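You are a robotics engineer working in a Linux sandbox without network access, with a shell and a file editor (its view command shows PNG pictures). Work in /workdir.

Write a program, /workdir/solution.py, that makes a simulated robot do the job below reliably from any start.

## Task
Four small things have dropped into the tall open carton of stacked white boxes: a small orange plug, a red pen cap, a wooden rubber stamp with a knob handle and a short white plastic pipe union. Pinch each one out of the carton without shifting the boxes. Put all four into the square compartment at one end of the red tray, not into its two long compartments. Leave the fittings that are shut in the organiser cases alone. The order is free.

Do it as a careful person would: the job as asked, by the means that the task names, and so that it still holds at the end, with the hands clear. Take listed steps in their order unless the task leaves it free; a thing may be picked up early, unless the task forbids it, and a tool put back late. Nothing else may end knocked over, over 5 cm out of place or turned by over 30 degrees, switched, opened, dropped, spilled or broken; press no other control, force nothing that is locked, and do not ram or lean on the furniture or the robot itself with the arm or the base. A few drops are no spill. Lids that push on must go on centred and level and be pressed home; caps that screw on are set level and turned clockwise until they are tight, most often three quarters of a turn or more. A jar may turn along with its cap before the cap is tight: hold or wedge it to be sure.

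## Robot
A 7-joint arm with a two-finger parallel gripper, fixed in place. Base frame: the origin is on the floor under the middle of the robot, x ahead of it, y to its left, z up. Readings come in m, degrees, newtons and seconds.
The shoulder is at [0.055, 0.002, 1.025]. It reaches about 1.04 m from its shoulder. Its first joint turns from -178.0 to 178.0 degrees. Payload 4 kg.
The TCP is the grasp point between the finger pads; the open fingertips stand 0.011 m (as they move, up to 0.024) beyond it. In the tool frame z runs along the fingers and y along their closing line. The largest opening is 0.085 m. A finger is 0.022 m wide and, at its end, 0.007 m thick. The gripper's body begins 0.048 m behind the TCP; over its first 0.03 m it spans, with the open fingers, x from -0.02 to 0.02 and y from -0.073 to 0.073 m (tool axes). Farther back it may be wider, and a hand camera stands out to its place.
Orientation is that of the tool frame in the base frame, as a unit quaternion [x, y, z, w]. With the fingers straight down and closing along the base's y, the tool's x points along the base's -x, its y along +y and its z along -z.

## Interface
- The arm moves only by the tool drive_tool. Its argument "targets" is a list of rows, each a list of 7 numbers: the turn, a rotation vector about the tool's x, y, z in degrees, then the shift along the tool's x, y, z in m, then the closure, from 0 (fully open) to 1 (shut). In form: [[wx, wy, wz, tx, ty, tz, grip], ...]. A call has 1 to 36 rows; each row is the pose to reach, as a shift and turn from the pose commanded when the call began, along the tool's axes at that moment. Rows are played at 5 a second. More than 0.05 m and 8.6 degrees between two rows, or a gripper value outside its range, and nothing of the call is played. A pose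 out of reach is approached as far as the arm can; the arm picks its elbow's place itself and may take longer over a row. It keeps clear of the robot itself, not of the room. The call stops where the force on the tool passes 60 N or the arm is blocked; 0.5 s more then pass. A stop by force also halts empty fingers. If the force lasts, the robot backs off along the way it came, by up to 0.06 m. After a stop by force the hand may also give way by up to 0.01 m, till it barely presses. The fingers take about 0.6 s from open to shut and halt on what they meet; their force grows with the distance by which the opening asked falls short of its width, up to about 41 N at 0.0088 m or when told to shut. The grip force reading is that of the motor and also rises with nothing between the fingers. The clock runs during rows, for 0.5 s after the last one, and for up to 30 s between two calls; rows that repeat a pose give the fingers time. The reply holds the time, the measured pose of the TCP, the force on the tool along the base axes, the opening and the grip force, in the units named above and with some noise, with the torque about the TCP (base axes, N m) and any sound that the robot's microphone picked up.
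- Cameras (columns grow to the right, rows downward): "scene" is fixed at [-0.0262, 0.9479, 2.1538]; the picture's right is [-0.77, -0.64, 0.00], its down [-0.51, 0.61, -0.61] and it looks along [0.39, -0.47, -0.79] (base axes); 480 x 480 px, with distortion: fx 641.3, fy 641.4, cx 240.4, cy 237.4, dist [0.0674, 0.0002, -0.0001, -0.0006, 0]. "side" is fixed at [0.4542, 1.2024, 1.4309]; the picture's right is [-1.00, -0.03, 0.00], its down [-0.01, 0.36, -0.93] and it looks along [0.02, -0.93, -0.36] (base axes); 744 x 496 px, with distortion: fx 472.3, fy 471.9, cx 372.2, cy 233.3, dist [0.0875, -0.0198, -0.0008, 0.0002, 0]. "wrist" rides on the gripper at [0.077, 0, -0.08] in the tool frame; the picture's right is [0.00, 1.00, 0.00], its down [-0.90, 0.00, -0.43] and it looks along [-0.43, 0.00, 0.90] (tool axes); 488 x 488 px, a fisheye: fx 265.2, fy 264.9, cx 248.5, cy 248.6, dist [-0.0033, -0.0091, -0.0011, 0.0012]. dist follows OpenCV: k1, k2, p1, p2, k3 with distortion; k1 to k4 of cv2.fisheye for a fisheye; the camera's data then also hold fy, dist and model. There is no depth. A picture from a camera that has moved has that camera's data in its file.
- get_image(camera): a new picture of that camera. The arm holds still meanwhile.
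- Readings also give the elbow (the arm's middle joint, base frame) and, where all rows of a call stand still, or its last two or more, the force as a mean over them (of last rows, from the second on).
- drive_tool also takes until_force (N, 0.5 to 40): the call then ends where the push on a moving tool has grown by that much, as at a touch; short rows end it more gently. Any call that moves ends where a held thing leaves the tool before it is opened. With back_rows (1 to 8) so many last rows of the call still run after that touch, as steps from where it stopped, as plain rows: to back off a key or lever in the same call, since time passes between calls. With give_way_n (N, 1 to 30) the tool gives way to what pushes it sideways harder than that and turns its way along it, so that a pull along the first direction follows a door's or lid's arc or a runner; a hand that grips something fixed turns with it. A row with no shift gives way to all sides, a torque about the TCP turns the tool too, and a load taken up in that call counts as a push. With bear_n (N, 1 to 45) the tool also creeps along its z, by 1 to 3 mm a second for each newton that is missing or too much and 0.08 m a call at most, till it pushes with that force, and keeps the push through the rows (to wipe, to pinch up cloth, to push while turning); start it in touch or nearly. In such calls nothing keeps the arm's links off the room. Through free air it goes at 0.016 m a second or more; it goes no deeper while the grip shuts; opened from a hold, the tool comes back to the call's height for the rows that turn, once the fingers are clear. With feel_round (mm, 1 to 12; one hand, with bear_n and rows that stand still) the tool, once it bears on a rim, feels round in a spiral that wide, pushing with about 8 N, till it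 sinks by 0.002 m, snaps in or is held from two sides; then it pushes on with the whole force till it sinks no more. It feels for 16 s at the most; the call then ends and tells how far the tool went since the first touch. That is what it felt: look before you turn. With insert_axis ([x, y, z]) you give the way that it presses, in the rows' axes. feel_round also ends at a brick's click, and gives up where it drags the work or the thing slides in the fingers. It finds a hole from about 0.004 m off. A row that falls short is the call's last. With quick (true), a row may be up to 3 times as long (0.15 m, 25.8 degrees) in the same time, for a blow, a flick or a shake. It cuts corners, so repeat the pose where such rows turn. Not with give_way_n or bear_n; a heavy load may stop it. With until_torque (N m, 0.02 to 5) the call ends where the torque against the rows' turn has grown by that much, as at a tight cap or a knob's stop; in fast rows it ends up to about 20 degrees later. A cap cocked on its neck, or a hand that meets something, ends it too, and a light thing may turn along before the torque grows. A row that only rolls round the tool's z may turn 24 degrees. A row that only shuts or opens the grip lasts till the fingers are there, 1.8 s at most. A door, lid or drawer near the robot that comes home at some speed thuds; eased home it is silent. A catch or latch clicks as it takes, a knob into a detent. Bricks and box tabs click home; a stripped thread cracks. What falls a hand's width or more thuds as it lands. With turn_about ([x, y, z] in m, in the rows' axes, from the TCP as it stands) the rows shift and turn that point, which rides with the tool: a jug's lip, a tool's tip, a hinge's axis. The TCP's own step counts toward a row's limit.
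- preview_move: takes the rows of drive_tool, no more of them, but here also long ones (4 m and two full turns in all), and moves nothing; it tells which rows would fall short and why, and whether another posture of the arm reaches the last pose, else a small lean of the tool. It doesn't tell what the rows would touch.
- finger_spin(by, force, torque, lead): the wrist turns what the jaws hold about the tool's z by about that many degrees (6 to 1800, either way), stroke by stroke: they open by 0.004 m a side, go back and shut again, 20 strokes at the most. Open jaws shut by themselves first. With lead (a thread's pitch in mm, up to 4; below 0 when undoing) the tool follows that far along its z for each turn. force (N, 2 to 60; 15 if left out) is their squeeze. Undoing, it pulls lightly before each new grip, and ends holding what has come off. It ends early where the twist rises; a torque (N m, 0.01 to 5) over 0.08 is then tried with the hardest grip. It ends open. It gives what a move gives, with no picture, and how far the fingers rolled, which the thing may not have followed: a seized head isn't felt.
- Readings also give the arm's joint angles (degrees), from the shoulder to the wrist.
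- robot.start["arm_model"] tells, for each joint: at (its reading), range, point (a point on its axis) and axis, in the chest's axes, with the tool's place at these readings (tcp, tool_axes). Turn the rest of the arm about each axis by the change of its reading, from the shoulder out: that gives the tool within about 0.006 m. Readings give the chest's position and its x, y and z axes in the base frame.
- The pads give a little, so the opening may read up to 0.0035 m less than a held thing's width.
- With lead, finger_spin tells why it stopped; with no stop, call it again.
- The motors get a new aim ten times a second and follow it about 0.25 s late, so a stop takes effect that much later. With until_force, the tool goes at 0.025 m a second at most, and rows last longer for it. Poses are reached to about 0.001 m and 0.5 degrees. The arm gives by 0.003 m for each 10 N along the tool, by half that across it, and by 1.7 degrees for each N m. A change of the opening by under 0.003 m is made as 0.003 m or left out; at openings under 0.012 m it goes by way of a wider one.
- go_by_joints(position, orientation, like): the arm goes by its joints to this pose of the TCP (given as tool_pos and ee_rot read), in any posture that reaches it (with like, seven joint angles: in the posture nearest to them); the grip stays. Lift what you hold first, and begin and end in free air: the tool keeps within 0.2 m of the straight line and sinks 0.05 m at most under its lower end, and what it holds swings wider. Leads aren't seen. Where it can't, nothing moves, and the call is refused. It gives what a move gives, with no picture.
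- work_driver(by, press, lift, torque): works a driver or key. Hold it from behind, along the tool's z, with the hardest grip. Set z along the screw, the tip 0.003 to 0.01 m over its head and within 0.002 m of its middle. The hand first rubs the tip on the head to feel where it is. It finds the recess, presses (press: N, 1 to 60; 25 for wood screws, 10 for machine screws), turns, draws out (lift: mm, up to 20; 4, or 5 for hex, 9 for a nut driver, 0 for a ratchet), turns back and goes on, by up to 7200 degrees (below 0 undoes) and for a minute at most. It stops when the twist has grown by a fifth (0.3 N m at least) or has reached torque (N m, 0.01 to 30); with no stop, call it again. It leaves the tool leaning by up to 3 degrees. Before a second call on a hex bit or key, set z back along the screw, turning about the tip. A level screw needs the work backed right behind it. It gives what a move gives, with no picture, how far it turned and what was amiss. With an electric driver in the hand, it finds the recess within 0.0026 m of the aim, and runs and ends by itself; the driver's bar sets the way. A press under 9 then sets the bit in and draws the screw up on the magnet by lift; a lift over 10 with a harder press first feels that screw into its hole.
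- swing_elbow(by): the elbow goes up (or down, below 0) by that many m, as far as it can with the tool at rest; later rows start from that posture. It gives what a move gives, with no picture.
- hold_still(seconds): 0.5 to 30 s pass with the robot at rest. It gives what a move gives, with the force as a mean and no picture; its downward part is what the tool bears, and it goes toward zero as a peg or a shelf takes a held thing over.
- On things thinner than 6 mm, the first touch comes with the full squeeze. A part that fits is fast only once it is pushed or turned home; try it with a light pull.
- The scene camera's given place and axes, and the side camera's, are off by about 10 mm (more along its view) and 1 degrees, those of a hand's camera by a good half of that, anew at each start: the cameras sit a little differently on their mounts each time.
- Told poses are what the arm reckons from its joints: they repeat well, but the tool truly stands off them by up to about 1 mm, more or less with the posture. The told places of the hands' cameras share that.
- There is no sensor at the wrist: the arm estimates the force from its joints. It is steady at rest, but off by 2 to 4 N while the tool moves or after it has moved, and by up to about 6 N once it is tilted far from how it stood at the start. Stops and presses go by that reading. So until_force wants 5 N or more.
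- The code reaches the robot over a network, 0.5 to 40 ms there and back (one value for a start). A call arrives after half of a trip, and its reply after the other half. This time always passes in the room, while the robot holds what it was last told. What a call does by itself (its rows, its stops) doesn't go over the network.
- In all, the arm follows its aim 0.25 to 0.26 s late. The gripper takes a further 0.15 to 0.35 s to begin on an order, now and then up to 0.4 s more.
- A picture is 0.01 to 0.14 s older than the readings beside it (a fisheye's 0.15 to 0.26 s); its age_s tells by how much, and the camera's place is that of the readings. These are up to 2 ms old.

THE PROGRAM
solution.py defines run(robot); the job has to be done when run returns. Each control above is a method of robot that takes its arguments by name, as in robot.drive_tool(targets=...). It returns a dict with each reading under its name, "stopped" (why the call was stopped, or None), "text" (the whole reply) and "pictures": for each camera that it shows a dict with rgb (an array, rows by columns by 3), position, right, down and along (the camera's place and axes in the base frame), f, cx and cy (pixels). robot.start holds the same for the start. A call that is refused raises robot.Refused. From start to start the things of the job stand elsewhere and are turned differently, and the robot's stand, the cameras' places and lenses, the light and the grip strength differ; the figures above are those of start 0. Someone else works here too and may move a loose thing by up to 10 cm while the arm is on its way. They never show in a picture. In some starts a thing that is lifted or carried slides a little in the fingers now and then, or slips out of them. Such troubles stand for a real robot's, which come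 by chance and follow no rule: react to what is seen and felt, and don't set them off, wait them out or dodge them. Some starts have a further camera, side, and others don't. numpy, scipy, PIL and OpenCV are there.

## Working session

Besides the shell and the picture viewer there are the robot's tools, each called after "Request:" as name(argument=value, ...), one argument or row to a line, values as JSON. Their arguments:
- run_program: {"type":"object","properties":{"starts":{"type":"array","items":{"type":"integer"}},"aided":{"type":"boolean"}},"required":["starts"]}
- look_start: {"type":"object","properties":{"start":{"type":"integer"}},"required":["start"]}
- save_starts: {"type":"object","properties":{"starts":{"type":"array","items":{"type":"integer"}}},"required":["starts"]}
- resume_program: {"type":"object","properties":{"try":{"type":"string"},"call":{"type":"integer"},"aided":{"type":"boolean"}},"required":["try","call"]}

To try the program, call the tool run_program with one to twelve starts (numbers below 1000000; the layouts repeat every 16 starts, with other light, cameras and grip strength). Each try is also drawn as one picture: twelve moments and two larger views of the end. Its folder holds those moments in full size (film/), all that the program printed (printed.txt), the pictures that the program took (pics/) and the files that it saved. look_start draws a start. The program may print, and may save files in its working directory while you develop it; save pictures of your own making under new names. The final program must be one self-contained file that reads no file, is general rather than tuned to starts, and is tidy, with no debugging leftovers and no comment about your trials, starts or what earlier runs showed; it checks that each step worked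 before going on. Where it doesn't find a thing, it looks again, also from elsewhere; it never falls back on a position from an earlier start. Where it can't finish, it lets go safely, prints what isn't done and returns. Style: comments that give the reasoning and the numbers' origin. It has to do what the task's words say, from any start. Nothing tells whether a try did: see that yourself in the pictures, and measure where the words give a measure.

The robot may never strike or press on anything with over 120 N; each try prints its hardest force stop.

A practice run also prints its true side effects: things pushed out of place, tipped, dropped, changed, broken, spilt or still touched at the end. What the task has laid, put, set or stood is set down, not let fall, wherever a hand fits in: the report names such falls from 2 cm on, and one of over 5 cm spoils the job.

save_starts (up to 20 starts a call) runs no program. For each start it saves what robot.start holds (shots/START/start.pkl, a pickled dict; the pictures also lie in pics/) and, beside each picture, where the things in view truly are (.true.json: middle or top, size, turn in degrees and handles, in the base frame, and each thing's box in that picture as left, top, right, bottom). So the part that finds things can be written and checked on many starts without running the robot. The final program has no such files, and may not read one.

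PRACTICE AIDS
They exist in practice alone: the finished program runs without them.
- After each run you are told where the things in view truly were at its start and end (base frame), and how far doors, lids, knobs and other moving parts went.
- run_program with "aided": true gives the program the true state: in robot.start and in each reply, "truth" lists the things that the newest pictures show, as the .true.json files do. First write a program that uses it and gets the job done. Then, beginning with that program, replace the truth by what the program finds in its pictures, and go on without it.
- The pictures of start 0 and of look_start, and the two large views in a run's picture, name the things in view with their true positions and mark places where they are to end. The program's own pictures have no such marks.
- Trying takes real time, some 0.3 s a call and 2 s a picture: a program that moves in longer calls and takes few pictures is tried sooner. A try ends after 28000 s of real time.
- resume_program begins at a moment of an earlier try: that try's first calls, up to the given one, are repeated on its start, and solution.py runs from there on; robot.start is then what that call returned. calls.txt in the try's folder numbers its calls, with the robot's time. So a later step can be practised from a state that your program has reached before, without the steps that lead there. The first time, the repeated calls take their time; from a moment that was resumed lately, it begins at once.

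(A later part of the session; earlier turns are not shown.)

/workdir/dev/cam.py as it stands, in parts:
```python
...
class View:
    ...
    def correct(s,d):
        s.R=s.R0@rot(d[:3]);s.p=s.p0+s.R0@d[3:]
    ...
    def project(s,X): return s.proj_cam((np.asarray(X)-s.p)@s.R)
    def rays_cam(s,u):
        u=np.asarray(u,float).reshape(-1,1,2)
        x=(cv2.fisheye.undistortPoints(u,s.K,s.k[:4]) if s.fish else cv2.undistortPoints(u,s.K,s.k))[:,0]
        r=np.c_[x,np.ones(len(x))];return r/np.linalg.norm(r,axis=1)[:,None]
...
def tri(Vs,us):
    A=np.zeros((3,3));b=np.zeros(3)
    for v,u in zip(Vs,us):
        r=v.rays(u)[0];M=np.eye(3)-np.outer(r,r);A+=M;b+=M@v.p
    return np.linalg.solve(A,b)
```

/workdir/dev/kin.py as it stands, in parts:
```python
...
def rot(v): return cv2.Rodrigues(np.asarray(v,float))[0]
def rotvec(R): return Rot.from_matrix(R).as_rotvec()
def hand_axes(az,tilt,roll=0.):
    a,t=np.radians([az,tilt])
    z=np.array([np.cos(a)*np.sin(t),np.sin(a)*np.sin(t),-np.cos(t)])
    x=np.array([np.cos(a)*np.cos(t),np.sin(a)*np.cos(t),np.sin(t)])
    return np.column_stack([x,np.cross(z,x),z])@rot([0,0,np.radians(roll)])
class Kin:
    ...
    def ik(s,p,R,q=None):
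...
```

```bash
cd /workdir
cat dev/kin.py > solution.py; cat >> solution.py <<'E'
import pickle
def run(robot):
    k=Kin(robot.start);S={'r':robot.start};log=[]
    def pose(): return np.array(S['r']['tool_pos']),Rot.from_quat(S['r']['ee_rot']).as_matrix()
    def move(p,R,g=0,settle=3):
        p0,R0=pose();d=R0.T@(p-p0);w=np.degrees(rotvec(R0.T@R))
        n=int(max(np.linalg.norm(d)/.035,np.linalg.norm(w)/7))+1
        rows=[[*(w*i/n),*(d*i/n),g] for i in list(range(1,n+1))+[n]*settle]
        S['r']=robot.drive_tool(targets=[[float(x) for x in r] for r in rows])
        p1,R1=pose();print('move err',np.round(p1-p,4),np.round(np.degrees(rotvec(R.T@R1)),2),S['r']['joint angles'],S['r']['stopped'],S['r']['time_s'],S['r']['wrist_force'])
    def snap(tag,cams=('wrist',)):
        for c in cams:
            r=robot.get_image(camera=c);r['tag']=tag;r['state']={a:b for a,b in S['r'].items() if a not in('pictures','truth')};log.append(r)
    T={t['name']:t for t in robot.start['truth']}
    fixed=[x for x in ('scene','side') if x in robot.start['pictures']]
    a=np.radians(T['pipe plug']['yaw']);Rc=rot([0,0,a]);C=np.array(T['pipe plug']['centre'])-Rc@[-.08,-.132,0];C[2]=1.188
    Rc=rot([0,0,a-np.radians(5)])
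    t=T['parts tray'];Tc=np.array(t['centre']);Rt=rot([0,0,np.radians(t['yaw'])])
    azof=lambda c:np.degrees(np.arctan2(c[1],c[0]-.06))
    pol=lambda az,r,z:np.array([.06+r*np.cos(np.radians(az)),r*np.sin(np.radians(az)),z])
    p,R=pose();p[2]=1.24;move(p,R,settle=0)
    az=azof(p);q7=S['r']['joint angles'][6]
    move(pol(az,.34,1.35),hand_axes(az,35,90*(1 if q7<0 else -1)),settle=0)
    at=azof(Tc);p=pol(at,.36,1.38);R=hand_axes(at,42);q=k.ik(p,R);print(q)
    S['r']=robot.go_by_joints(position=p.tolist(),orientation=Rot.from_matrix(R).as_quat().tolist(),like=q.tolist());print(S['r']['joint angles'],S['r']['time_s'])
    for da,r,roll in ((0,.36,0),(25,.34,40),(50,.32,0),(-25,.34,-40),(-50,.32,0)):
        move(pol(at+da,r,1.38),hand_axes(at+da,42,roll));snap('sweep')
    snap('fixed',fixed)
    def view(cam,da,tilt,roll,tag):
        for tl in range(tilt,80,4):
            R=hand_axes(azof(cam)+da,tl,roll);p=cam-R@np.array([.077,0,-.08]);q=k.ik(p,R)
            if q is not None and q[3]>20 and q[5]<110:break
        print(tag,np.round(p,3),tl)
        move(p,R);snap(tag)
    for x,y,z,da,roll in ((.16,-.19,.27,0,0),(.18,-.06,.27,-25,0),(.14,.06,.27,20,0),(.04,.04,.26,0,25),(.05,-.07,.26,25,0),(-.05,.02,.25,0,-20),(-.06,-.09,.25,-10,20),(-.04,-.2,.26,15,0),(.06,-.18,.26,-25,-20)):
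        view(C+Rc@[x,y,z],da,36,roll,'carton')
    for x,y,da,roll in ((-.12,.03,0,20),(0,-.05,20,0),(.1,.04,-10,-20)):
        c=Tc+Rt@[x,y,0];c[2]=1.42;c[:2]-=.06*c[:2]/np.linalg.norm(c[:2]);view(c,da,30,roll,'tray')
    # low side views for the things' profiles
    for n,z in (('marker cap',1.345),('pipe plug',1.345),('rubber stamp',1.38)):
        c=np.array(T[n]['centre']);az=azof(c);r=np.hypot(c[0]-.06,c[1])
        move(pol(az,r-.19,1.33),hand_axes(az,60),settle=0)
        move(pol(az,r-.19,z-.07),hand_axes(az,80));snap('side '+n)
        move(pol(az,r-.19,1.33),hand_axes(az,60),settle=0)
    p=pol(at,.4,1.33)
    for roll in (0,45,90,135,-45,-90,-135):
        move(p,hand_axes(at,45,roll));snap('hand',fixed)
    R=hand_axes(at,45,0)
    for g in (0,.3,.55,.8,1):
        move(p,R,g,settle=7);snap('grip')
    pickle.dump(dict(log=log,C=C,Rc=Rc,start=robot.start),open('log.pkl','wb'))
E
```

```text
(no output)
```

Request:
run_program(
  starts=[0,3,5,6,9,10],
  aided=true,
)

```text
start 0: the program ran to its end; ended at 109 s after 82 calls; force stops 0; side effects: none; picture: runs/003_start0/film.png
truly, at the start (base frame, m): pipe plug middle [0.601, 0.389, 1.163], turned -135.0 degrees; parts tray middle [0.419, 0.523, 0.926], turned 55.0 degrees; rubber stamp middle [0.477, 0.279, 1.192], turned -45.0 degrees; marker cap middle [0.506, 0.342, 1.174], turned -135.0 degrees; pipe union middle [0.676, 0.355, 1.193], turned 95.0 degrees; right tall carton flap middle [0.526, 0.145, 1.117], turned to 262.0 degrees (shut 0.0, open 190.0); diode box middle [0.594, 0.189, 1.212], turned -129.0 degrees; relay box middle [0.591, 0.209, 1.176], turned -131.0 degrees; hose kit box middle [0.521, 0.278, 1.108], turned -140.0 degrees; hose kit box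 middle [0.655, 0.117, 1.11], turned -140.0 degrees; breaker box middle [0.686, 0.088, 1.171], turned -140.0 degrees; lamp box middle [0.703, 0.098, 1.202], turned -53.0 degrees; level sender box middle [0.652, 0.234, 1.177], turned -126.0 degrees; tall carton middle [0.638, 0.239, 1.035], turned -135.0 degrees; solenoid box middle [0.664, 0.244, 1.218], turned -122.0 degrees; front tall carton flap middle [0.475, 0.43, 1.117], turned to 243.5 degrees (shut 0.0, open 190.0)
truly, at the end (base frame, m): pipe plug middle [0.601, 0.389, 1.163], turned -135.0 degrees; parts tray middle [0.419, 0.523, 0.926], turned 55.0 degrees; rubber stamp middle [0.477, 0.279, 1.192], turned -45.0 degrees; marker cap middle [0.506, 0.342, 1.174], turned -135.0 degrees; pipe union middle [0.676, 0.355, 1.193], turned 95.0 degrees; front tall carton flap middle [0.475, 0.43, 1.117], turned to 243.5 degrees (shut 0.0, open 190.0); hose kit box middle [0.521, 0.278, 1.108], turned -140.0 degrees; diode box middle [0.594, 0.189, 1.212], turned -129.0 degrees; relay box middle [0.591, 0.209, 1.176], turned -131.0 degrees; right tall carton flap middle [0.526, 0.145, 1.117], turned to 262.0 degrees (shut 0.0, open 190.0); hose kit box middle [0.62, 0.361, 1.108], turned -140.0 degrees; solenoid box middle [0.664, 0.244, 1.218], turned -122.0 degrees; level sender box middle [0.652, 0.234, 1.177], turned -126.0 degrees
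truly, parts that move: right tall carton flap turns from 0 (shut) to 190 (open) degrees: 262 at the start, 262 to 262 on the way, 262 at the end; front tall carton flap turns from 0 (shut) to 190 (open) degrees: 243.5 at the start, 243.5 to 243.5 on the way, 243.5 at the end; left tall carton flap turns from 0 (shut) to 190 (open) degrees: 256 at the start, 256 to 256 on the way, 256 at the end
005] [-0.17 -0.11 -0.24] [35.4, -35.5, -0.5, 132.6, -27.9, 3.5, 28.2] None 62.1 [-4.2, 0.6, -3.5]
move err [ 0.0003 -0.0006  0.0002] [-0.01 -0.3   0.06] [25.0, -28.0, -3.8, 101.3, -12.1, 47.7, 11.3] None 63.5 [-2.8, 0.3, -2.9]
move err [-0.0001  0.0009  0.0001] [0.18 0.07 0.04] [21.7, -13.9, -9.0, 94.2, -9.0, 39.9, 7.6] None 64.9 [-3.3, 1.7, -2.1]
move err [-0.0001  0.0001  0.0005] [-0.25 -0.03  0.1 ] [41.0, -17.8, 3.5, 125.6, -16.8, -8.2, 17.2] None 66.9 [-7.0, 1.5, -2.9]
move err [ 0.0001 -0.0006 -0.0006] [ 0.04  0.28 -0.08] [24.1, -14.2, -7.3, 94.9, -7.8, 39.1, 6.8] None 68.3 [-5.6, 0.5, -1.4]
move err [ 0.0002 -0.0001  0.0006] [ 0.18 -0.16 -0.06] [25.1, -35.9, -0.8, 103.4, -9.1, 53.1, 9.3] None 70.0 [-2.0, 0.2, -1.9]
move err [-0.0002  0.0002  0.0001] [ 0.22  0.07 -0.06] [28.4, -46.3, 0.3, 127.6, -17.1, 19.5, 17.4] None 71.8 [-5.1, 0.8, -2.8]
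move err [0.     0.0003 0.    ] [-0.22 -0.12  0.13] [24.6, -36.0, -1.3, 103.5, -9.0, 53.0, 8.7] None 72.9 [-2.8, 1.8, -1.7]
move err [-0.0001 -0.0002 -0.0002] [-0.1   0.14 -0.03] [31.5, -15.7, -13.6, 83.0, -11.0, 67.7, 9.4] None 75.0 [-3.9, 0.7, -2.6]
move err [-0.0004 -0.0001  0.0005] [0.21 0.08 0.  ] [25.2, -16.1, -16.8, 82.9, -14.3, 68.2, -32.9] None 77.5 [-3.2, 0.1, -2.7]
move err [0.0002 0.0002 0.    ] [-0.6  -0.06 -0.15] [25.7, -15.5, -16.8, 82.1, -13.6, 69.0, -78.3] None 80.1 [-2.0, -0.5, -2.1]
move err [ 0.0001  0.0002 -0.0004] [ 0.45 -0.06 -0.05] [26.1, -16.2, -16.6, 83.3, -13.5, 67.6, -123.4] None 82.6 [-3.1, 0.3, -1.6]
move err [ 0.     -0.0004  0.0005] [-0.21  0.15  0.32] [66.5, -15.7, 6.5, 83.5, 5.1, 67.0, 40.6] None 89.0 [-3.3, 0.5, -3.0]
move err [-0.0001  0.0001 -0.0002] [ 0.13  0.26 -0.27] [78.2, -16.2, 13.3, 83.5, 10.1, 67.8, 82.0] None 91.5 [-3.0, 0.6, -1.4]
move err [-0.0001 -0.0001  0.0001] [0.24 0.01 0.29] [87.9, -17.0, 18.2, 83.4, 15.3, 68.9, 122.2] None 94.1 [-3.7, 0.8, -3.3]
move err [0.0004 0.     0.0003] [ 0.16 -0.2  -0.24] [56.1, -15.0, 0.8, 82.9, -0.1, 67.3, 0.6] None 100.0 [-2.4, 1.0, -3.7]
move err [-0.0001 -0.0001 -0.0007] [-0.33  0.3  -0.01] [55.8, -15.5, 0.1, 83.7, 0.5, 66.5, -0.2] None 102.1 [-2.9, 1.5, -4.0]
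move err [-0.0001  0.0001  0.0003] [ 0.4  -0.19 -0.15] [56.1, -15.1, 1.0, 83.0, -0.5, 67.2, 0.7] None 104.3 [-3.7, 0.7, -3.2]
move err [-0.0002  0.0002  0.0003] [ 0.06 -0.15  0.27] [55.9, -15.1, 0.5, 83.0, 0.0, 67.2, -0.1] None 106.4 [-3.4, 0.9, -3.5]
move err [ 0.0004 -0.0007 -0.0007] [-0.04  0.38  0.22] [55.9, -15.5, 0.5, 83.8, 0.1, 66.3, 0.0] None 108.5 [-2.7, 1.7, -2.7]

start 3: the program ran to its end; ended at 86 s after 82 calls; force stops 0; side effects: none; picture: runs/003_start3/film.png
truly, at the start (base frame, m): pipe plug middle [0.672, 0.318, 1.163], turned -135.0 degrees; parts tray middle [0.453, 0.552, 0.926], turned -135.0 degrees; rubber stamp middle [0.548, 0.209, 1.192], turned -45.0 degrees; marker cap middle [0.577, 0.271, 1.174], turned -135.0 degrees; pipe union middle [0.798, 0.218, 1.196], turned -37.0 degrees; right tall carton flap middle [0.596, 0.075, 1.117], turned to 262.0 degrees (shut 0.0, open 190.0); hose kit box middle [0.591, 0.207, 1.108], turned -140.0 degrees; relay box middle [0.662, 0.138, 1.176], turned -131.0 degrees; diode box middle [0.664, 0.118, 1.212], turned -129.0 degrees; hose kit box middle [0.726, 0.046, 1.11], turned -140.0 degrees; breaker box middle [0.757, 0.017, 1.171], turned -140.0 degrees; level sender box middle [0.723, 0.164, 1.177], turned -126.0 degrees; tall carton middle [0.709, 0.168, 1.035], turned -135.0 degrees; lamp box middle [0.774, 0.028, 1.202], turned -53.0 degrees; front tall carton flap middle [0.545, 0.359, 1.117], turned to 243.5 degrees (shut 0.0, open 190.0); solenoid box middle [0.735, 0.173, 1.218], turned -122.0 degrees
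truly, at the end (base frame, m): pipe plug middle [0.672, 0.318, 1.163], turned -135.0 degrees; parts tray middle [0.453, 0.552, 0.926], turned -135.0 degrees; rubber stamp middle [0.548, 0.209, 1.192], turned -45.0 degrees; marker cap middle [0.577, 0.271, 1.174], turned -135.0 degrees; pipe union middle [0.798, 0.218, 1.196], turned -37.0 degrees; front tall carton flap middle [0.545, 0.359, 1.117], turned to 243.5 degrees (shut 0.0, open 190.0); hose kit box middle [0.591, 0.207, 1.108], turned -140.0 degrees; relay box middle [0.662, 0.138, 1.176], turned -131.0 degrees; diode box middle [0.664, 0.118, 1.212], turned -129.0 degrees; right tall carton flap middle [0.596, 0.075, 1.117], turned to 262.0 degrees (shut 0.0, open 190.0)
truly, parts that move: right tall carton flap turns from 0 (shut) to 190 (open) degrees: 262 at the start, 262 to 262 on the way, 262 at the end; front tall carton flap turns from 0 (shut) to 190 (open) degrees: 243.5 at the start, 243.5 to 243.5 on the way, 243.5 at the end; left tall carton flap turns from 0 (shut) to 190 (open) degrees: 256 at the start, 256 to 256 on the way, 256 at the end; right taped organiser latch turns from 0 (shut) to 75 (open) degrees: -0 at the start, -0 to -0 on the way, -0 at the end
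, 30.1, 50.4, -26.3] None 55.2 [-0.6, 0.5, -0.4]
move err [ 0.001  -0.0006  0.0011] [-0.04  0.21  0.29] [67.6, -13.9, 28.4, 93.1, 22.0, 40.5, -17.8] None 56.5 [-1.4, 0.2, 0.9]
move err [-0.0003  0.0002  0.0002] [-0.21 -0.15 -0.17] [-2.4, -14.9, -21.5, 122.7, 45.8, -13.5, -48.6] None 59.0 [-2.6, 0.8, 2.6]
move err [-0.0008  0.0005 -0.0001] [ 0.1   0.18 -0.17] [48.0, -12.0, 15.1, 93.0, 10.4, 38.7, -8.2] None 61.9 [-0.9, -0.2, -0.2]
move err [ 0.0006 -0.0007 -0.0003] [ 0.11 -0.11 -0.04] [39.9, -32.5, 4.4, 102.9, 16.0, 51.0, -14.8] None 63.5 [-0.7, -0.6, 1.7]
move err [ 0.0006  0.0005 -0.0001] [-0.08  0.07  0.06] [32.2, -41.3, 1.5, 127.3, 30.4, 15.9, -29.9] None 65.3 [-2.2, 0.5, 2.0]
move err [-0.0005  0.0002  0.0003] [0.13 0.11 0.33] [40.0, -32.7, 4.2, 103.1, 16.2, 50.8, -15.4] None 66.4 [-2.2, 0.1, 0.2]
move err [ 0.0002  0.0002 -0.0012] [ 0.   -0.09 -0.35] [56.6, -15.1, 1.4, 83.3, 1.0, 67.0, -0.4] None 68.8 [-0.6, -0.5, 0.2]
move err [ 0.0001 -0.0006  0.0004] [-0.21 -0.04  0.31] [47.8, -15.0, -3.7, 82.8, -3.0, 67.5, -42.7] None 71.3 [0.2, -1.7, 1.3]
move err [ 0.0004 -0.0001 -0.0003] [ 0.1  -0.06 -0.24] [37.0, -15.4, -9.7, 83.0, -8.4, 67.4, -82.6] None 73.9 [-1.1, 0.2, 1.6]
move err [-0.0003  0.0003  0.0005] [-0.18  0.21  0.15] [27.3, -15.5, -15.4, 82.3, -12.5, 68.6, -124.6] None 76.4 [-1.4, 0.2, 1.9]
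move err [ 0.      0.0003 -0.0004] [ 1.5000e-01  3.0000e-02 -1.2737e+02] [23.9, -15.9, -17.2, 82.6, -14.3, 68.6, -175.5] None 78.6 [-1.8, 0.8, 0.6]
move err [ 0.      0.0003 -0.0003] [ 5.000e-02  1.000e-01 -8.251e+01] [23.8, -15.9, -17.2, 82.6, -14.3, 68.6, -175.5] None 79.4 [-1.8, 0.9, 0.6]
move err [-0.0001  0.0003 -0.0003] [ 1.000e-02  1.100e-01 -3.751e+01] [23.8, -15.9, -17.2, 82.6, -14.3, 68.6, -175.5] None 80.1 [-1.8, 0.9, 0.6]
move err [ 0.      0.0003 -0.0003] [ 1.5000e-01  5.0000e-02 -1.7251e+02] [23.8, -15.9, -17.2, 82.6, -14.3, 68.6, -175.5] None 80.9 [-1.8, 0.9, 0.5]
move err [ 0.      0.0003 -0.0003] [ 1.5000e-01  5.0000e-02 -1.7251e+02] [23.8, -15.9, -17.2, 82.6, -14.3, 68.6, -175.5] None 82.1 [-1.9, 0.9, 0.6]
move err [ 0.      0.0003 -0.0003] [ 1.5000e-01  5.0000e-02 -1.7251e+02] [23.8, -15.9, -17.2, 82.6, -14.3, 68.6, -175.5] None 83.4 [-1.8, 0.9, 0.6]
move err [ 0.      0.0003 -0.0003] [ 1.5000e-01  5.0000e-02 -1.7251e+02] [23.8, -15.9, -17.2, 82.6, -14.3, 68.6, -175.5] None 84.6 [-1.9, 1.0, 0.5]
move err [ 0.      0.0003 -0.0003] [ 1.5000e-01  5.0000e-02 -1.7251e+02] [23.8, -15.9, -17.2, 82.6, -14.3, 68.6, -175.5] None 85.8 [-1.8, 1.0, 0.6]

start 5: the program ran to its end; ended at 106 s after 82 calls; force stops 0; side effects: none; picture: runs/003_start5/film.png
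truly, at the start (base frame, m): pipe plug middle [0.566, 0.283, 1.163], turned -45.0 degrees; parts tray middle [0.332, 0.064, 0.926], turned -45.0 degrees; rubber stamp middle [0.675, 0.159, 1.192], turned 45.0 degrees; marker cap middle [0.613, 0.188, 1.174], turned -45.0 degrees; pipe union middle [0.627, 0.389, 1.193], turned 70.0 degrees; front tall carton flap middle [0.525, 0.156, 1.117], turned to 243.5 degrees (shut 0.0, open 190.0); hose kit box middle [0.677, 0.202, 1.108], turned -50.0 degrees; hose kit box middle [0.593, 0.302, 1.108], turned -50.0 degrees; right tall carton flap middle [0.809, 0.207, 1.117], turned to 262.0 degrees (shut 0.0, open 190.0); relay box middle [0.745, 0.273, 1.176], turned -41.0 degrees
truly, at the end (base frame, m): pipe plug middle [0.566, 0.283, 1.163], turned -45.0 degrees; parts tray middle [0.332, 0.064, 0.926], turned -45.0 degrees; rubber stamp middle [0.675, 0.159, 1.192], turned 45.0 degrees; marker cap middle [0.613, 0.188, 1.174], turned -45.0 degrees; pipe union middle [0.627, 0.389, 1.193], turned 70.0 degrees; front tall carton flap middle [0.525, 0.156, 1.117], turned to 243.5 degrees (shut 0.0, open 190.0); hose kit box middle [0.677, 0.202, 1.108], turned -50.0 degrees; hose kit box middle [0.593, 0.302, 1.108], turned -50.0 degrees; relay box middle [0.745, 0.273, 1.176], turned -41.0 degrees; solenoid box middle [0.71, 0.346, 1.218], turned -32.0 degrees; diode box middle [0.766, 0.275, 1.212], turned -39.0 degrees; level sender box middle [0.72, 0.334, 1.177], turned -36.0 degrees; right tall carton flap middle [0.809, 0.207, 1.117], turned to 262.0 degrees (shut 0.0, open 190.0); left tall carton flap middle [0.616, 0.438, 1.114], turned to 256.0 degrees (shut 0.0, open 190.0)
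truly, parts that move: front tall carton flap turns from 0 (shut) to 190 (open) degrees: 243.5 at the start, 243.5 to 243.5 on the way, 243.5 at the end; right tall carton flap turns from 0 (shut) to 190 (open) degrees: 262 at the start, 262 to 262 on the way, 262 at the end; right grey organiser latch turns from 0 (shut) to 75 (open) degrees: -0 at the start, -0 to -0 on the way, -0 at the end; right taped organiser latch turns from 0 (shut) to 75 (open) degrees: -0 at the start, -0 to -0 on the way, -0 at the end; back tall carton flap turns from 0 (shut) to 190 (open) degrees: 262 at the start, 262 to 262 on the way, 262 at the end; left tall carton flap turns from 0 (shut) to 190 (open) degrees: 256 at the start, 256 to 256 on the way, 256 at the end; right flat organiser latch turns from 0 (shut) to 75 (open) degrees: -0 at the start, -0 to -0 on the way, -0 at the end; right scuffed organiser latch turns from 0 (shut) to 75 (open) degrees: -0 at the start, -0 to -0 on the way, -0 at the end
.    ] [ 0.12 -0.31  0.3 ] [20.6, -31.6, 1.2, 131.2, 50.8, 1.0, -50.6] None 59.6 [0.2, 1.0, 1.4]
move err [-0.0002 -0.     -0.0003] [ 0.05  0.34 -0.1 ] [50.8, -27.2, 12.7, 101.3, 28.1, 48.6, -24.6] None 61.1 [-0.6, -1.1, 1.2]
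move err [ 0.0005 -0.0002  0.    ] [ 0.04 -0.09 -0.05] [56.2, -27.0, 10.7, 100.9, 23.6, 48.3, -20.8] None 62.3 [-0.2, 1.5, 1.7]
move err [-0.0004 -0.0001  0.0006] [-0.1  -0.31  0.01] [30.9, -32.5, 0.8, 131.4, 40.5, 1.7, -40.3] None 64.3 [-1.9, 1.8, -1.2]
move err [-0.0009  0.0003 -0.0007] [0.29 0.23 0.06] [53.0, -27.0, 9.4, 101.5, 21.0, 46.8, -18.8] None 65.7 [-0.7, 0.9, 1.1]
move err [ 0.0008 -0.0004  0.0004] [ 0.09 -0.01 -0.18] [46.0, -20.2, 17.6, 97.5, 23.2, 43.7, -19.2] None 67.0 [-0.9, 0.4, -0.3]
move err [ 0.0003  0.0001 -0.0002] [-0.32  0.16 -0.19] [16.5, -23.9, 1.0, 122.4, 43.7, 2.1, -43.3] None 68.9 [0.2, 2.4, 0.6]
move err [-0.001   0.0009  0.    ] [ 0.07 -0.11  0.35] [43.3, -20.0, 15.9, 97.5, 21.4, 43.5, -18.4] None 70.3 [0.4, 0.8, 2.1]
move err [ 0.0006 -0.001   0.0002] [ 0.08 -0.02 -0.53] [45.5, -17.1, 18.4, 83.5, 15.1, 68.6, -11.8] None 72.0 [0.3, 1.3, 2.1]
move err [-0.0001  0.0001 -0.0001] [-0.03  0.2   0.49] [33.2, -16.1, 11.4, 83.6, 9.4, 67.5, -53.1] None 74.5 [-0.4, 2.2, 1.5]
move err [-0.0001  0.0004  0.0002] [-0.01 -0.06 -0.01] [24.1, -15.5, 6.5, 83.3, 4.9, 67.2, -93.9] None 77.1 [0.4, -1.0, 1.4]
move err [-0.0002  0.0002  0.0002] [-0.21 -0.01 -0.26] [13.1, -15.1, 0.2, 83.0, -0.4, 67.2, -134.3] None 79.7 [-0.1, -0.7, 0.1]
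move err [ 0.0005 -0.0008  0.0002] [-0.15 -0.28  0.27] [55.2, -18.2, 22.9, 83.5, 20.7, 70.1, 27.9] None 86.0 [0.5, 1.1, 3.3]
move err [-0.0004  0.0004 -0.0002] [-0.13  0.16  0.12] [67.7, -20.7, 28.0, 84.1, 27.7, 72.1, 67.3] None 88.6 [0.9, 0.2, 0.7]
move err [ 0.0006 -0.     -0.0001] [-0.04  0.14 -0.33] [80.1, -23.2, 32.2, 83.9, 35.3, 75.8, 106.8] None 91.1 [-0.1, 0.4, 1.8]
move err [ 0.0001 -0.0002 -0.0001] [-0.14 -0.04  0.01] [44.7, -17.0, 17.6, 83.6, 15.0, 68.6, -12.3] None 97.1 [-0.4, -1.4, 0.7]
move err [ 0.0001 -0.0002 -0.0001] [-0.14 -0.04  0.01] [44.7, -17.0, 17.6, 83.6, 15.0, 68.6, -12.3] None 99.2 [-0.4, -1.4, 0.7]
move err [-0.0011  0.0002  0.0001] [0.13 0.15 0.23] [44.6, -17.4, 17.6, 84.0, 14.9, 68.2, -12.5] None 101.4 [0.1, -0.9, 2.2]
move err [0.0003 0.0008 0.    ] [-0.14 -0.04  0.01] [44.6, -16.9, 17.6, 83.5, 15.0, 68.6, -12.4] None 103.5 [-0.5, 0.5, 2.4]
move err [-0.0002 -0.0002 -0.0001] [-0.14 -0.04  0.01] [44.6, -17.0, 17.6, 83.6, 15.0, 68.6, -12.3] None 105.6 [-0.8, 0.5, 2.2]

start 6: the program ran to its end; ended at 86 s after 82 calls; force stops 0; side effects: none; picture: runs/003_start6/film.png
truly, at the start (base frame, m): pipe plug middle [0.636, 0.354, 1.163], turned -135.0 degrees; parts tray middle [0.424, 0.525, 0.926], turned -118.0 degrees; rubber stamp middle [0.491, 0.28, 1.192], turned 116.0 degrees; marker cap middle [0.542, 0.307, 1.174], turned -135.0 degrees; pipe union middle [0.736, 0.292, 1.193], turned 8.0 degrees; right tall carton flap middle [0.561, 0.11, 1.117], turned to 262.0 degrees (shut 0.0, open 190.0); hose kit box middle [0.691, 0.081, 1.11], turned -140.0 degrees; tall carton middle [0.673, 0.204, 1.035], turned -135.0 degrees; hose kit box middle [0.556, 0.243, 1.108], turned -140.0 degrees; relay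 box middle [0.626, 0.174, 1.176], turned -131.0 degrees; breaker box middle [0.721, 0.052, 1.171], turned -140.0 degrees; diode box middle [0.629, 0.154, 1.212], turned -129.0 degrees; lamp box middle [0.739, 0.063, 1.202], turned -53.0 degrees; level sender box middle [0.688, 0.199, 1.177], turned -126.0 degrees; hose kit box middle [0.79, 0.165, 1.11], turned -140.0 degrees; solenoid box middle [0.699, 0.209, 1.218], turned -122.0 degrees
truly, at the end (base frame, m): pipe plug middle [0.636, 0.354, 1.163], turned -135.0 degrees; parts tray middle [0.424, 0.525, 0.926], turned -118.0 degrees; rubber stamp middle [0.491, 0.28, 1.192], turned 116.0 degrees; marker cap middle [0.542, 0.307, 1.174], turned -135.0 degrees; pipe union middle [0.736, 0.292, 1.193], turned 8.0 degrees; front tall carton flap middle [0.51, 0.394, 1.117], turned to 243.5 degrees (shut 0.0, open 190.0); hose kit box middle [0.556, 0.243, 1.108], turned -140.0 degrees; diode box middle [0.629, 0.154, 1.212], turned -129.0 degrees; relay box middle [0.626, 0.174, 1.176], turned -131.0 degrees; right tall carton flap middle [0.561, 0.11, 1.117], turned to 262.0 degrees (shut 0.0, open 190.0); hose kit box middle [0.656, 0.326, 1.108], turned -140.0 degrees; solenoid box middle [0.699, 0.209, 1.218], turned -122.0 degrees; level sender box middle [0.688, 0.199, 1.177], turned -126.0 degrees
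truly, parts that move: right tall carton flap turns from 0 (shut) to 190 (open) degrees: 262 at the start, 262 to 262 on the way, 262 at the end; front tall carton flap turns from 0 (shut) to 190 (open) degrees: 243.5 at the start, 243.5 to 243.5 on the way, 243.5 at the end; left tall carton flap turns from 0 (shut) to 190 (open) degrees: 256 at the start, 256 to 256 on the way, 256 at the end; right taped organiser latch turns from 0 (shut) to 75 (open) degrees: -0 at the start, -0 to -0 on the way, -0 at the end
 101.4, 6.1, 45.7, -5.1] None 58.0 [-0.3, -0.4, -0.4]
move err [-0.0004  0.0007  0.0006] [ 0.36  0.22 -0.02] [40.0, -13.1, 6.3, 93.9, 3.7, 38.9, -2.8] None 59.3 [1.3, -0.5, 1.2]
move err [-0.0001 -0.0007 -0.0002] [-0.03  0.06  0.03] [28.4, -16.1, -2.0, 124.8, 7.9, -8.8, -8.2] None 61.3 [0.0, -1.4, 0.7]
move err [ 0.0001 -0.      0.0003] [-0.14 -0.36 -0.07] [40.7, -12.8, 6.5, 93.4, 5.1, 39.7, -4.0] None 62.8 [-0.2, -1.6, 1.6]
move err [-0.0007  0.     -0.0007] [-0.    0.3  -0.17] [40.3, -34.8, 1.5, 103.9, 7.3, 50.8, -6.8] None 64.3 [-0.5, -0.1, 1.3]
move err [0.0004 0.0002 0.0003] [-0.34 -0.27  0.2 ] [36.7, -44.0, 0.2, 127.0, 12.6, 17.7, -12.7] None 66.0 [0.8, -0.3, 0.5]
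move err [-0.0004 -0.0003 -0.0006] [ 0.12 -0.05 -0.19] [40.2, -34.6, 1.7, 103.6, 7.0, 51.2, -6.3] None 67.2 [0.4, -1.8, 1.2]
move err [-0.      0.0006  0.0009] [ 0.12  0.17 -0.03] [51.2, -15.2, -2.0, 83.0, -2.1, 67.0, 2.0] None 69.3 [-0.4, -0.7, 1.9]
move err [-0.0001  0.0001  0.0005] [0.01 0.1  0.05] [40.2, -15.3, -8.6, 82.9, -6.8, 67.3, -39.2] None 71.8 [-0.6, -0.9, 2.8]
move err [ 0.0004 -0.0005 -0.0004] [ 0.26 -0.04 -0.16] [31.0, -15.9, -13.4, 83.3, -11.6, 67.4, -79.9] None 74.4 [-1.4, 0.8, 2.2]
move err [-0.     -0.0002 -0.0003] [-0.26  0.12  0.04] [23.1, -16.0, -18.0, 82.4, -15.0, 68.9, -122.3] None 76.9 [0.1, -0.4, 1.6]
move err [-0.      0.0005  0.    ] [ 1.7000e-01  6.0000e-02 -1.2598e+02] [20.8, -16.2, -19.3, 82.5, -15.9, 69.0, -175.6] None 79.3 [-0.9, -0.4, 1.1]
move err [-0.0002  0.0005  0.0002] [ 1.900e-01 -4.000e-02 -8.104e+01] [20.8, -16.2, -19.3, 82.5, -15.9, 69.0, -175.5] None 80.0 [-1.0, -0.4, 1.1]
move err [-0.0002  0.0005  0.0001] [ 1.800e-01  3.000e-02 -3.604e+01] [20.8, -16.2, -19.3, 82.5, -15.9, 69.0, -175.5] None 80.8 [-1.0, -0.3, 1.2]
move err [-0.0002  0.0005  0.0001] [ 1.5000e-01 -2.2000e-01 -1.7104e+02] [20.8, -16.2, -19.3, 82.5, -15.9, 69.0, -175.5] None 81.5 [-1.0, -0.3, 1.1]
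move err [-0.0002  0.0005  0.0001] [ 1.5000e-01 -2.2000e-01 -1.7104e+02] [20.8, -16.2, -19.3, 82.5, -15.9, 69.0, -175.5] None 82.8 [-1.0, -0.4, 1.2]
move err [-0.0002  0.0005  0.0001] [ 1.5000e-01 -2.2000e-01 -1.7104e+02] [20.8, -16.2, -19.3, 82.5, -15.9, 69.0, -175.5] None 84.0 [-0.9, -0.3, 1.1]
move err [-0.0002  0.0005  0.0001] [ 1.5000e-01 -2.2000e-01 -1.7104e+02] [20.8, -16.2, -19.3, 82.5, -15.9, 69.0, -175.5] None 85.2 [-1.0, -0.3, 1.1]
move err [-0.0002  0.0005  0.0001] [ 1.5000e-01 -2.2000e-01 -1.7104e+02] [20.8, -16.2, -19.3, 82.5, -15.9, 69.0, -175.5] None 86.5 [-1.0, -0.3, 1.2]

start 9: the program ran to its end; ended at 105 s after 82 calls; force stops 0; side effects: none; picture: runs/003_start9/film.png
truly, at the start (base frame, m): pipe plug middle [0.354, -0.566, 1.163], turned 135.0 degrees; parts tray middle [0.587, -0.346, 0.926], turned 135.0 degrees; rubber stamp middle [0.271, -0.419, 1.192], turned 166.0 degrees; marker cap middle [0.307, -0.471, 1.174], turned 135.0 degrees; pipe union middle [0.241, -0.702, 1.196], turned -38.0 degrees; front tall carton flap middle [0.394, -0.439, 1.117], turned to 243.5 degrees (shut 0.0, open 190.0)
truly, at the end (base frame, m): pipe plug middle [0.354, -0.566, 1.163], turned 135.0 degrees; parts tray middle [0.587, -0.346, 0.926], turned 135.0 degrees; rubber stamp middle [0.271, -0.419, 1.192], turned 166.0 degrees; marker cap middle [0.307, -0.471, 1.174], turned 135.0 degrees; pipe union middle [0.241, -0.702, 1.196], turned -38.0 degrees; front tall carton flap middle [0.394, -0.439, 1.117], turned to 243.5 degrees (shut 0.0, open 190.0); hose kit box middle [0.243, -0.485, 1.108], turned 130.0 degrees; relay box middle [0.174, -0.555, 1.176], turned 139.0 degrees; diode box middle [0.154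, -0.558, 1.212], turned 141.0 degrees; hose kit box middle [0.326, -0.585, 1.108], turned 130.0 degrees; right tall carton flap middle [0.11, -0.49, 1.117], turned to 262.0 degrees (shut 0.0, open 190.0)
truly, parts that move: front tall carton flap turns from 0 (shut) to 190 (open) degrees: 243.5 at the start, 243.5 to 243.5 on the way, 243.5 at the end; right tall carton flap turns from 0 (shut) to 190 (open) degrees: 262 at the start, 262 to 262 on the way, 262 at the end; left tall carton flap turns from 0 (shut) to 190 (open) degrees: 256 at the start, 256 to 256 on the way, 256 at the end; right taped organiser latch turns from 0 (shut) to 75 (open) degrees: -0 at the start, -0 to -0 on the way, -0 at the end
7, -42.5, 5.5, 133.4, 75.4, 31.0, -74.6] None 56.4 [-1.6, -0.8, -1.1]
move err [-0.0004  0.0002 -0.0009] [ 0.44  0.58 -0.21] [-12.3, -35.7, 10.9, 104.0, 44.2, 62.4, -40.6] None 57.6 [-0.2, -2.2, -1.2]
move err [ 0.0004 -0.0002 -0.0001] [-0.28 -0.24  0.12] [-5.2, -24.2, 28.9, 97.4, 43.1, 51.6, -35.7] None 59.1 [-1.6, -0.9, -2.0]
move err [-0.0006 -0.      0.0002] [-0.09 -0.12 -0.06] [-27.8, -25.3, 19.3, 128.3, 108.2, 19.3, -103.8] None 61.7 [-2.2, -1.0, -0.8]
move err [0.0005 0.0004 0.    ] [0.19 0.   0.05] [29.0, -35.5, 34.9, 97.8, 68.0, 72.7, -52.2] None 64.9 [-1.5, -1.0, -1.4]
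move err [-0.0005  0.0003 -0.0003] [0.31 0.48 0.02] [15.0, -41.7, 2.0, 104.6, 59.1, 92.0, -59.9] None 66.5 [-1.3, -1.1, -1.3]
move err [ 0.0002 -0.001  -0.0001] [-0.13 -0.49  0.03] [11.2, -48.0, -5.1, 126.6, 73.5, 81.3, -76.7] None 68.2 [-2.3, -1.1, -0.9]
move err [ 0.0003  0.0008 -0.0003] [ 0.08  0.1  -0.25] [14.1, -41.2, 2.0, 104.2, 58.5, 91.7, -59.1] None 69.3 [-0.8, -1.9, -2.1]
move err [ 0.     -0.0017  0.0006] [-0.4  -0.04  0.52] [41.8, -25.2, 34.0, 83.8, 41.2, 79.2, -33.5] None 71.8 [0.2, -1.0, 0.3]
move err [ 0.0002 -0.0002  0.0002] [-0.14  0.11 -0.48] [30.4, -22.3, 31.2, 83.8, 33.4, 75.0, -71.7] None 74.4 [-0.6, 0.3, -1.1]
move err [-0.0006 -0.0003 -0.0003] [ 0.16 -0.4   0.25] [17.0, -20.0, 26.7, 84.1, 24.9, 71.0, -110.6] None 76.9 [-1.4, -0.1, -1.0]
move err [0.0005 0.0001 0.0002] [ 0.01  0.07 -0.11] [5.8, -17.9, 21.5, 83.6, 18.9, 69.5, -150.4] None 79.5 [0.0, -0.2, -1.0]
move err [ 0.0002  0.     -0.0003] [ 0.07 -0.36  0.09] [52.6, -28.5, 35.2, 83.9, 48.4, 84.7, 6.4] None 85.8 [-0.4, -0.2, -1.0]
move err [-0.0005  0.0005 -0.0001] [-0.26  0.18 -0.01] [61.9, -32.3, 34.6, 84.4, 55.6, 90.3, 46.5] None 88.4 [-1.6, -1.6, 1.8]
move err [-0.0002  0.     -0.0002] [-0.15  0.06 -0.09] [70.2, -35.2, 34.0, 84.1, 61.5, 96.5, 88.0] None 90.9 [-1.9, 0.1, -1.1]
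move err [ 0.     -0.0006  0.0002] [-0.45  0.16  0.14] [41.0, -25.0, 33.6, 84.0, 40.9, 78.9, -33.0] None 96.9 [-0.2, 0.2, -1.0]
move err [0.0004 0.0001 0.0004] [ 0.3  -0.03  0.06] [41.3, -25.4, 33.8, 84.0, 40.5, 78.7, -32.7] None 99.0 [-0.9, 0.3, -0.8]
move err [ 0.0002  0.0002 -0.0005] [-0.01 -0.17 -0.23] [41.3, -25.1, 34.0, 83.8, 40.5, 79.0, -32.4] None 101.1 [-0.2, -1.1, -0.5]
move err [-0.0005  0.0001  0.0003] [-0.01 -0.17 -0.23] [41.3, -25.1, 33.9, 83.7, 40.5, 79.2, -32.3] None 103.2 [0.5, -1.0, -1.1]
move err [ 0.0004 -0.0007  0.0003] [0.02 0.24 0.33] [40.9, -25.3, 33.6, 84.2, 40.7, 78.5, -33.0] None 105.4 [0.7, -0.6, -1.3]

start 10: the program ran to its end; ended at 85 s after 82 calls; force stops 0; side effects: none; picture: runs/003_start10/film.png
truly, at the start (base frame, m): pipe plug middle [0.636, 0.354, 1.163], turned -135.0 degrees; parts tray middle [0.436, 0.529, 0.926], turned -145.0 degrees; rubber stamp middle [0.513, 0.244, 1.192], turned -45.0 degrees; marker cap middle [0.542, 0.307, 1.174], turned -135.0 degrees; pipe union middle [0.729, 0.293, 1.193], turned -63.0 degrees; right tall carton flap middle [0.561, 0.11, 1.117], turned to 262.0 degrees (shut 0.0, open 190.0); hose kit box middle [0.556, 0.242, 1.108], turned -140.0 degrees; diode box middle [0.629, 0.154, 1.212], turned -129.0 degrees; relay box middle [0.626, 0.174, 1.176], turned -131.0 degrees; hose kit box middle [0.691, 0.081, 1.11], turned -140.0 degrees; breaker box middle [0.721, 0.052, 1.171], turned -140.0 degrees; level sender box middle [0.688, 0.199, 1.177], turned -126.0 degrees; lamp box middle [0.739, 0.063, 1.202], turned -53.0 degrees; tall carton middle [0.673, 0.204, 1.035], turned -135.0 degrees; solenoid box middle [0.699, 0.209, 1.218], turned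 -122.0 degrees; front tall carton flap middle [0.51, 0.394, 1.117], turned to 243.5 degrees (shut 0.0, open 190.0)
truly, at the end (base frame, m): pipe plug middle [0.636, 0.354, 1.163], turned -135.0 degrees; parts tray middle [0.436, 0.529, 0.926], turned -145.0 degrees; rubber stamp middle [0.513, 0.244, 1.192], turned -45.0 degrees; marker cap middle [0.542, 0.307, 1.174], turned -135.0 degrees; pipe union middle [0.729, 0.293, 1.193], turned -63.0 degrees; front tall carton flap middle [0.51, 0.394, 1.117], turned to 243.5 degrees (shut 0.0, open 190.0); hose kit box middle [0.556, 0.242, 1.108], turned -140.0 degrees; diode box middle [0.629, 0.154, 1.212], turned -129.0 degrees; relay box middle [0.626, 0.174, 1.176], turned -131.0 degrees; right tall carton flap middle [0.561, 0.11, 1.117], turned to 262.0 degrees (shut 0.0, open 190.0); hose kit box middle [0.656, 0.326, 1.108], turned -140.0 degrees; solenoid box middle [0.699, 0.209, 1.218], turned -122.0 degrees; level sender box middle [0.688, 0.199, 1.177], turned -126.0 degrees
truly, parts that move: right tall carton flap turns from 0 (shut) to 190 (open) degrees: 262 at the start, 262 to 262 on the way, 262 at the end; front tall carton flap turns from 0 (shut) to 190 (open) degrees: 243.5 at the start, 243.5 to 243.5 on the way, 243.5 at the end; left tall carton flap turns from 0 (shut) to 190 (open) degrees: 256 at the start, 256 to 256 on the way, 256 at the end; right taped organiser latch turns from 0 (shut) to 75 (open) degrees: -0 at the start, -0 to -0 on the way, -0 at the end; right grey organiser latch turns from 0 (shut) to 75 (open) degrees: -0 at the start, -0 to -0 on the way, -0 at the end
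4] [0.14 0.1  0.23] [48.7, -27.4, 6.1, 101.5, 14.7, 46.6, -13.4] None 56.6 [2.5, -1.2, 0.4]
move err [ 0.0008 -0.0002  0.0003] [-0.37 -0.45 -0.33] [50.4, -13.2, 13.0, 93.4, 11.2, 40.3, -8.8] None 57.7 [0.1, -3.7, -1.0]
move err [-0.0002 -0.0002  0.0002] [0.07 0.28 0.21] [21.9, -16.1, -6.4, 124.8, 23.0, -9.9, -24.1] None 59.7 [3.1, -2.1, 0.9]
move err [-0.     -0.     -0.0005] [-0.33 -0.12 -0.09] [51.0, -13.5, 13.2, 93.9, 11.8, 39.8, -9.6] None 61.1 [0.8, -1.6, 0.0]
move err [-0.0003 -0.0004 -0.0003] [ 0.11  0.31 -0.15] [44.0, -34.9, 3.3, 103.8, 15.3, 52.0, -14.3] None 62.8 [1.2, -2.6, -0.1]
move err [ 0.0004  0.0005 -0.0003] [-0.18 -0.03  0.37] [37.7, -44.0, 0.7, 127.4, 29.1, 18.9, -29.2] None 64.5 [1.8, -4.1, 0.4]
move err [ 0.0002 -0.0006 -0.0003] [ 0.11 -0.13 -0.21] [45.8, -34.7, 3.7, 103.4, 16.9, 52.9, -15.7] None 65.7 [1.7, -2.8, -0.3]
move err [0.0003 0.0009 0.0003] [-0.23 -0.08  0.15] [60.4, -15.1, 3.4, 83.0, 2.8, 67.3, -2.3] None 68.0 [1.6, -3.1, 0.0]
move err [ 0.0002 -0.0007  0.0009] [ 0.32  0.12 -0.04] [51.7, -15.4, -1.2, 83.3, -1.8, 66.8, -43.2] None 70.5 [1.5, -2.5, 0.8]
move err [ 0.0001 -0.     -0.0002] [-0.3   0.08 -0.21] [40.5, -15.1, -8.0, 82.7, -6.3, 67.7, -84.3] None 73.0 [3.2, -1.3, 0.4]
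move err [-0.      0.0004 -0.0003] [ 0.22 -0.28  0.12] [31.3, -15.8, -13.0, 83.3, -11.0, 67.3, -125.8] None 75.6 [0.3, -2.4, 0.9]
move err [-0.0001  0.0005  0.0001] [-1.40e-01 -1.00e-01 -1.27e+02] [22.9, -16.1, -17.7, 82.8, -14.7, 68.4, -175.5] None 77.9 [0.9, -1.9, 0.4]
move err [-0.0001  0.0005  0.0001] [-9.00e-02 -8.00e-02 -8.21e+01] [22.9, -16.1, -17.7, 82.8, -14.7, 68.4, -175.4] None 78.7 [0.9, -1.9, 0.3]
move err [-0.0001  0.0005  0.0001] [ -0.05  -0.11 -37.1 ] [22.9, -16.1, -17.7, 82.8, -14.7, 68.4, -175.4] None 79.4 [0.8, -2.0, 0.2]
move err [-0.0001  0.0005  0.0001] [-1.700e-01  1.000e-02 -1.721e+02] [22.9, -16.1, -17.7, 82.8, -14.7, 68.4, -175.4] None 80.1 [0.8, -2.0, 0.4]
move err [-0.0001  0.0005  0.0001] [-1.700e-01  1.000e-02 -1.721e+02] [22.9, -16.1, -17.7, 82.8, -14.7, 68.4, -175.4] None 81.3 [0.9, -2.0, 0.3]
move err [-0.0001  0.0005  0.0001] [-1.700e-01  1.000e-02 -1.721e+02] [22.9, -16.1, -17.7, 82.8, -14.7, 68.4, -175.4] None 82.6 [0.9, -2.0, 0.3]
move err [-0.0001  0.0005  0.0001] [-1.700e-01  1.000e-02 -1.721e+02] [22.9, -16.1, -17.7, 82.8, -14.7, 68.4, -175.4] None 83.8 [1.0, -2.0, 0.3]
move err [-0.0001  0.0005  0.0001] [-1.700e-01  1.000e-02 -1.721e+02] [22.9, -16.1, -17.7, 82.8, -14.7, 68.4, -175.4] None 85.0 [0.9, -2.2, 0.2]
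```

```bash
cd /workdir
cat > dev/ba1.py <<'E'
import pickle,sys,time,itertools
from cam import *
from scipy.optimize import least_squares
np.set_printoptions(precision=4,suppress=True,linewidth=200)
for st in (0,3,5,6,9,10):
    D=pickle.load(open(f'../runs/003_start{st}/log.pkl','rb'));L=[r for r in D['log'] if r['tag'] in('sweep','carton','tray')]
    V=[View(r['pictures']['wrist']) for r in L]
    mt=np.array([Rot.from_quat(r['state']['ee_rot']).as_matrix().T@(v.p0-r['state']['tool_pos']) for r,v in zip(L,V)]);print(st,'mount',mt.mean(0),mt.std(0))
    sift=cv2.SIFT_create(1200,contrastThreshold=.015)
    m=np.zeros((488,488),np.uint8);cv2.circle(m,(248,248),275,255,-1)
    cv2.fillPoly(m,[np.array([[0,340],[100,270],[185,270],[185,390],[315,390],[315,270],[400,270],[488,340],[488,488],[0,488]])],0)
    F=[]
    for v in V:
        k,d=sift.detectAndCompute(cv2.cvtColor(v.rgb,cv2.COLOR_RGB2GRAY),m);F.append((v.rays_cam(np.array([x.pt for x in k])-float(sys.argv[1])),d))
    I,J,A,B=[],[],[],[]
    for i,j in itertools.combinations(range(len(V)),2):
        mm=[a for a,b in cv2.BFMatcher().knnMatch(F[i][1],F[j][1],k=2) if a.distance<.7*b.distance]
        for a in mm: I.append(i);J.append(j);A.append(F[i][0][a.queryIdx]);B.append(F[j][0][a.trainIdx])
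    I,J,A,B=map(np.array,(I,J,A,B))
    def res(x,pv=False):
        for n,v in enumerate(V): v.correct(x[:6]+(x[6+6*n:12+6*n] if pv else 0))
        R=np.array([v.R for v in V]);P=np.array([v.p for v in V])
        a=np.einsum('nij,nj->ni',R[I],A);b=np.einsum('nij,nj->ni',R[J],B);t=P[J]-P[I]
        na=np.cross(t,a);nb=np.cross(t,b)
        e=(na*b).sum(1)/np.sqrt((na*na).sum(1)+(nb*nb).sum(1))*265
        return np.r_[e,x[6:]/np.tile([.001]*3+[.0005]*3,len(V))*.3] if pv else e
    x=np.zeros(6)
    for fs in (2,.3):
        x=least_squares(res,x,loss='cauchy',f_scale=fs,x_scale=.01).x
    print(len(I),np.degrees(x[:3]),x[3:]*1000,np.median(abs(res(x))))
    T={t['name']:t for t in D['start']['truth']};P=np.array(T['pipe plug']['centre'])
    def check():
        out=[];W=[]
        for v in V[5:14]:
            hsv=cv2.cvtColor(v.rgb,cv2.COLOR_RGB2HSV);u=v.project(P)
            if not(0<u[0]<487 and 0<u[1]<487 and m[int(u[1]),int(u[0])]):continue
            mk=(hsv[...,1]>130).astype(np.uint8);n,lab,s,ce=cv2.connectedComponentsWithStats(cv2.morphologyEx(mk,cv2.MORPH_CLOSE,np.ones((9,9))))
            dd=np.linalg.norm(ce-u,axis=1)
            if dd.min()<6:out.append(ce[np.argmin(dd)]);W.append(v)
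        if len(W)>1:X=tri(W,out);print('  plug',len(W),1000*(X-P))
    check()
    y=least_squares(res,np.r_[x,np.zeros(6*len(V))],loss='cauchy',f_scale=.3,x_scale=.01,args=(True,)).x
    print('  pv',np.degrees(y[:3]),y[3:6]*1000,np.median(abs(res(y,True))),np.degrees(y[6:].reshape(-1,6)[:,:3]).std(0),1000*y[6:].reshape(-1,6)[:,3:].std(0));check()
    np.save(f'd{st}.npy',x);np.save(f'dpv{st}.npy',y)
E
cd dev; time python3 ba1.py 0.25
```

```text
0 mount [ 0.076  -0.0004 -0.0801] [0.0003 0.0004 0.0002]
5865 [ 0.3318 -0.07    0.2612] [-1.2382 -1.3872 11.9777] 0.3302032362531673
  plug 8 [ 0.041  -1.1362 -4.8532]
  pv [ 0.3868 -0.0881  0.2431] [-1.3755 -1.1002 13.9935] 0.25191626377218307 [0.047  0.035  0.0511] [0.3029 0.3046 0.4122]
  plug 8 [ 0.0908 -0.8639 -6.2279]
3 mount [ 0.0761  0.0006 -0.08  ] [0.0002 0.0004 0.0002]
4982 [-0.0317 -0.1013  0.2442] [-5.2477  0.7361 -7.1835] 0.30056233322131276
  plug 7 [ 0.0619 -2.3169 -6.3   ]
  pv [-0.0345 -0.1018  0.1898] [-5.2985  1.2066 -6.0766] 0.24932038430309417 [0.0441 0.0318 0.0308] [0.2914 0.2529 0.6743]
  plug 7 [-0.4038 -2.3607 -6.8343]
5 mount [ 0.0767  0.001  -0.0796] [0.0005 0.0002 0.0003]
3821 [-0.3357 -0.2686  0.7346] [ -0.0175  -4.3784 -13.4349] 0.3889692134401732
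  pv [-0.2996 -0.3439  0.7318] [  1.0787  -4.351  -12.7757] 0.3427336594345119 [0.0313 0.0297 0.0249] [0.2476 0.1101 0.3698]
6 mount [ 0.0764  0.0005 -0.08  ] [0.0003 0.0002 0.0002]
6180 [ 0.087   0.334  -0.2918] [ 4.877   0.2753 -9.0968] 0.2939855556185994
  plug 8 [-0.2077 -1.4133 -4.5483]
  pv [ 0.047   0.3207 -0.3198] [ 5.0396 -0.353  -7.3347] 0.21176899048467676 [0.0357 0.0389 0.1264] [0.1836 0.2028 0.4676]
  plug 8 [ 0.3816 -1.1811 -6.0033]
9 mount [ 0.0764  0.0004 -0.08  ] [0.0004 0.0004 0.0002]
5830 [0.2992 0.2626 0.0633] [  8.3763   0.5516 -11.9072] 0.3130620430631118
  plug 8 [-4.1273  1.216  -2.0612]
  pv [ 0.2692  0.2603 -0.0933] [  7.923    0.2066 -10.5213] 0.24478594851021107 [0.0746 0.0876 0.0254] [0.4443 0.3386 0.6548]
  plug 8 [-3.5259  1.5608 -2.267 ]
10 mount [ 0.0764 -0.0009 -0.0797] [0.0004 0.0003 0.0003]
4259 [-0.4454 -0.1093 -0.0866] [ 6.8392  7.2283 -3.0195] 0.4025577347585216
  plug 8 [-0.1289 -0.5001 -5.1855]
  pv [-0.448  -0.1262 -0.1038] [ 7.1295  7.2222 -2.1116] 0.3325193214725873 [0.0331 0.0425 0.0265] [0.2404 0.2814 0.4617]
  plug 8 [-0.1079 -0.5816 -5.6931]
real	0m24.865s
user	0m43.831s
sys	0m0.763s
```

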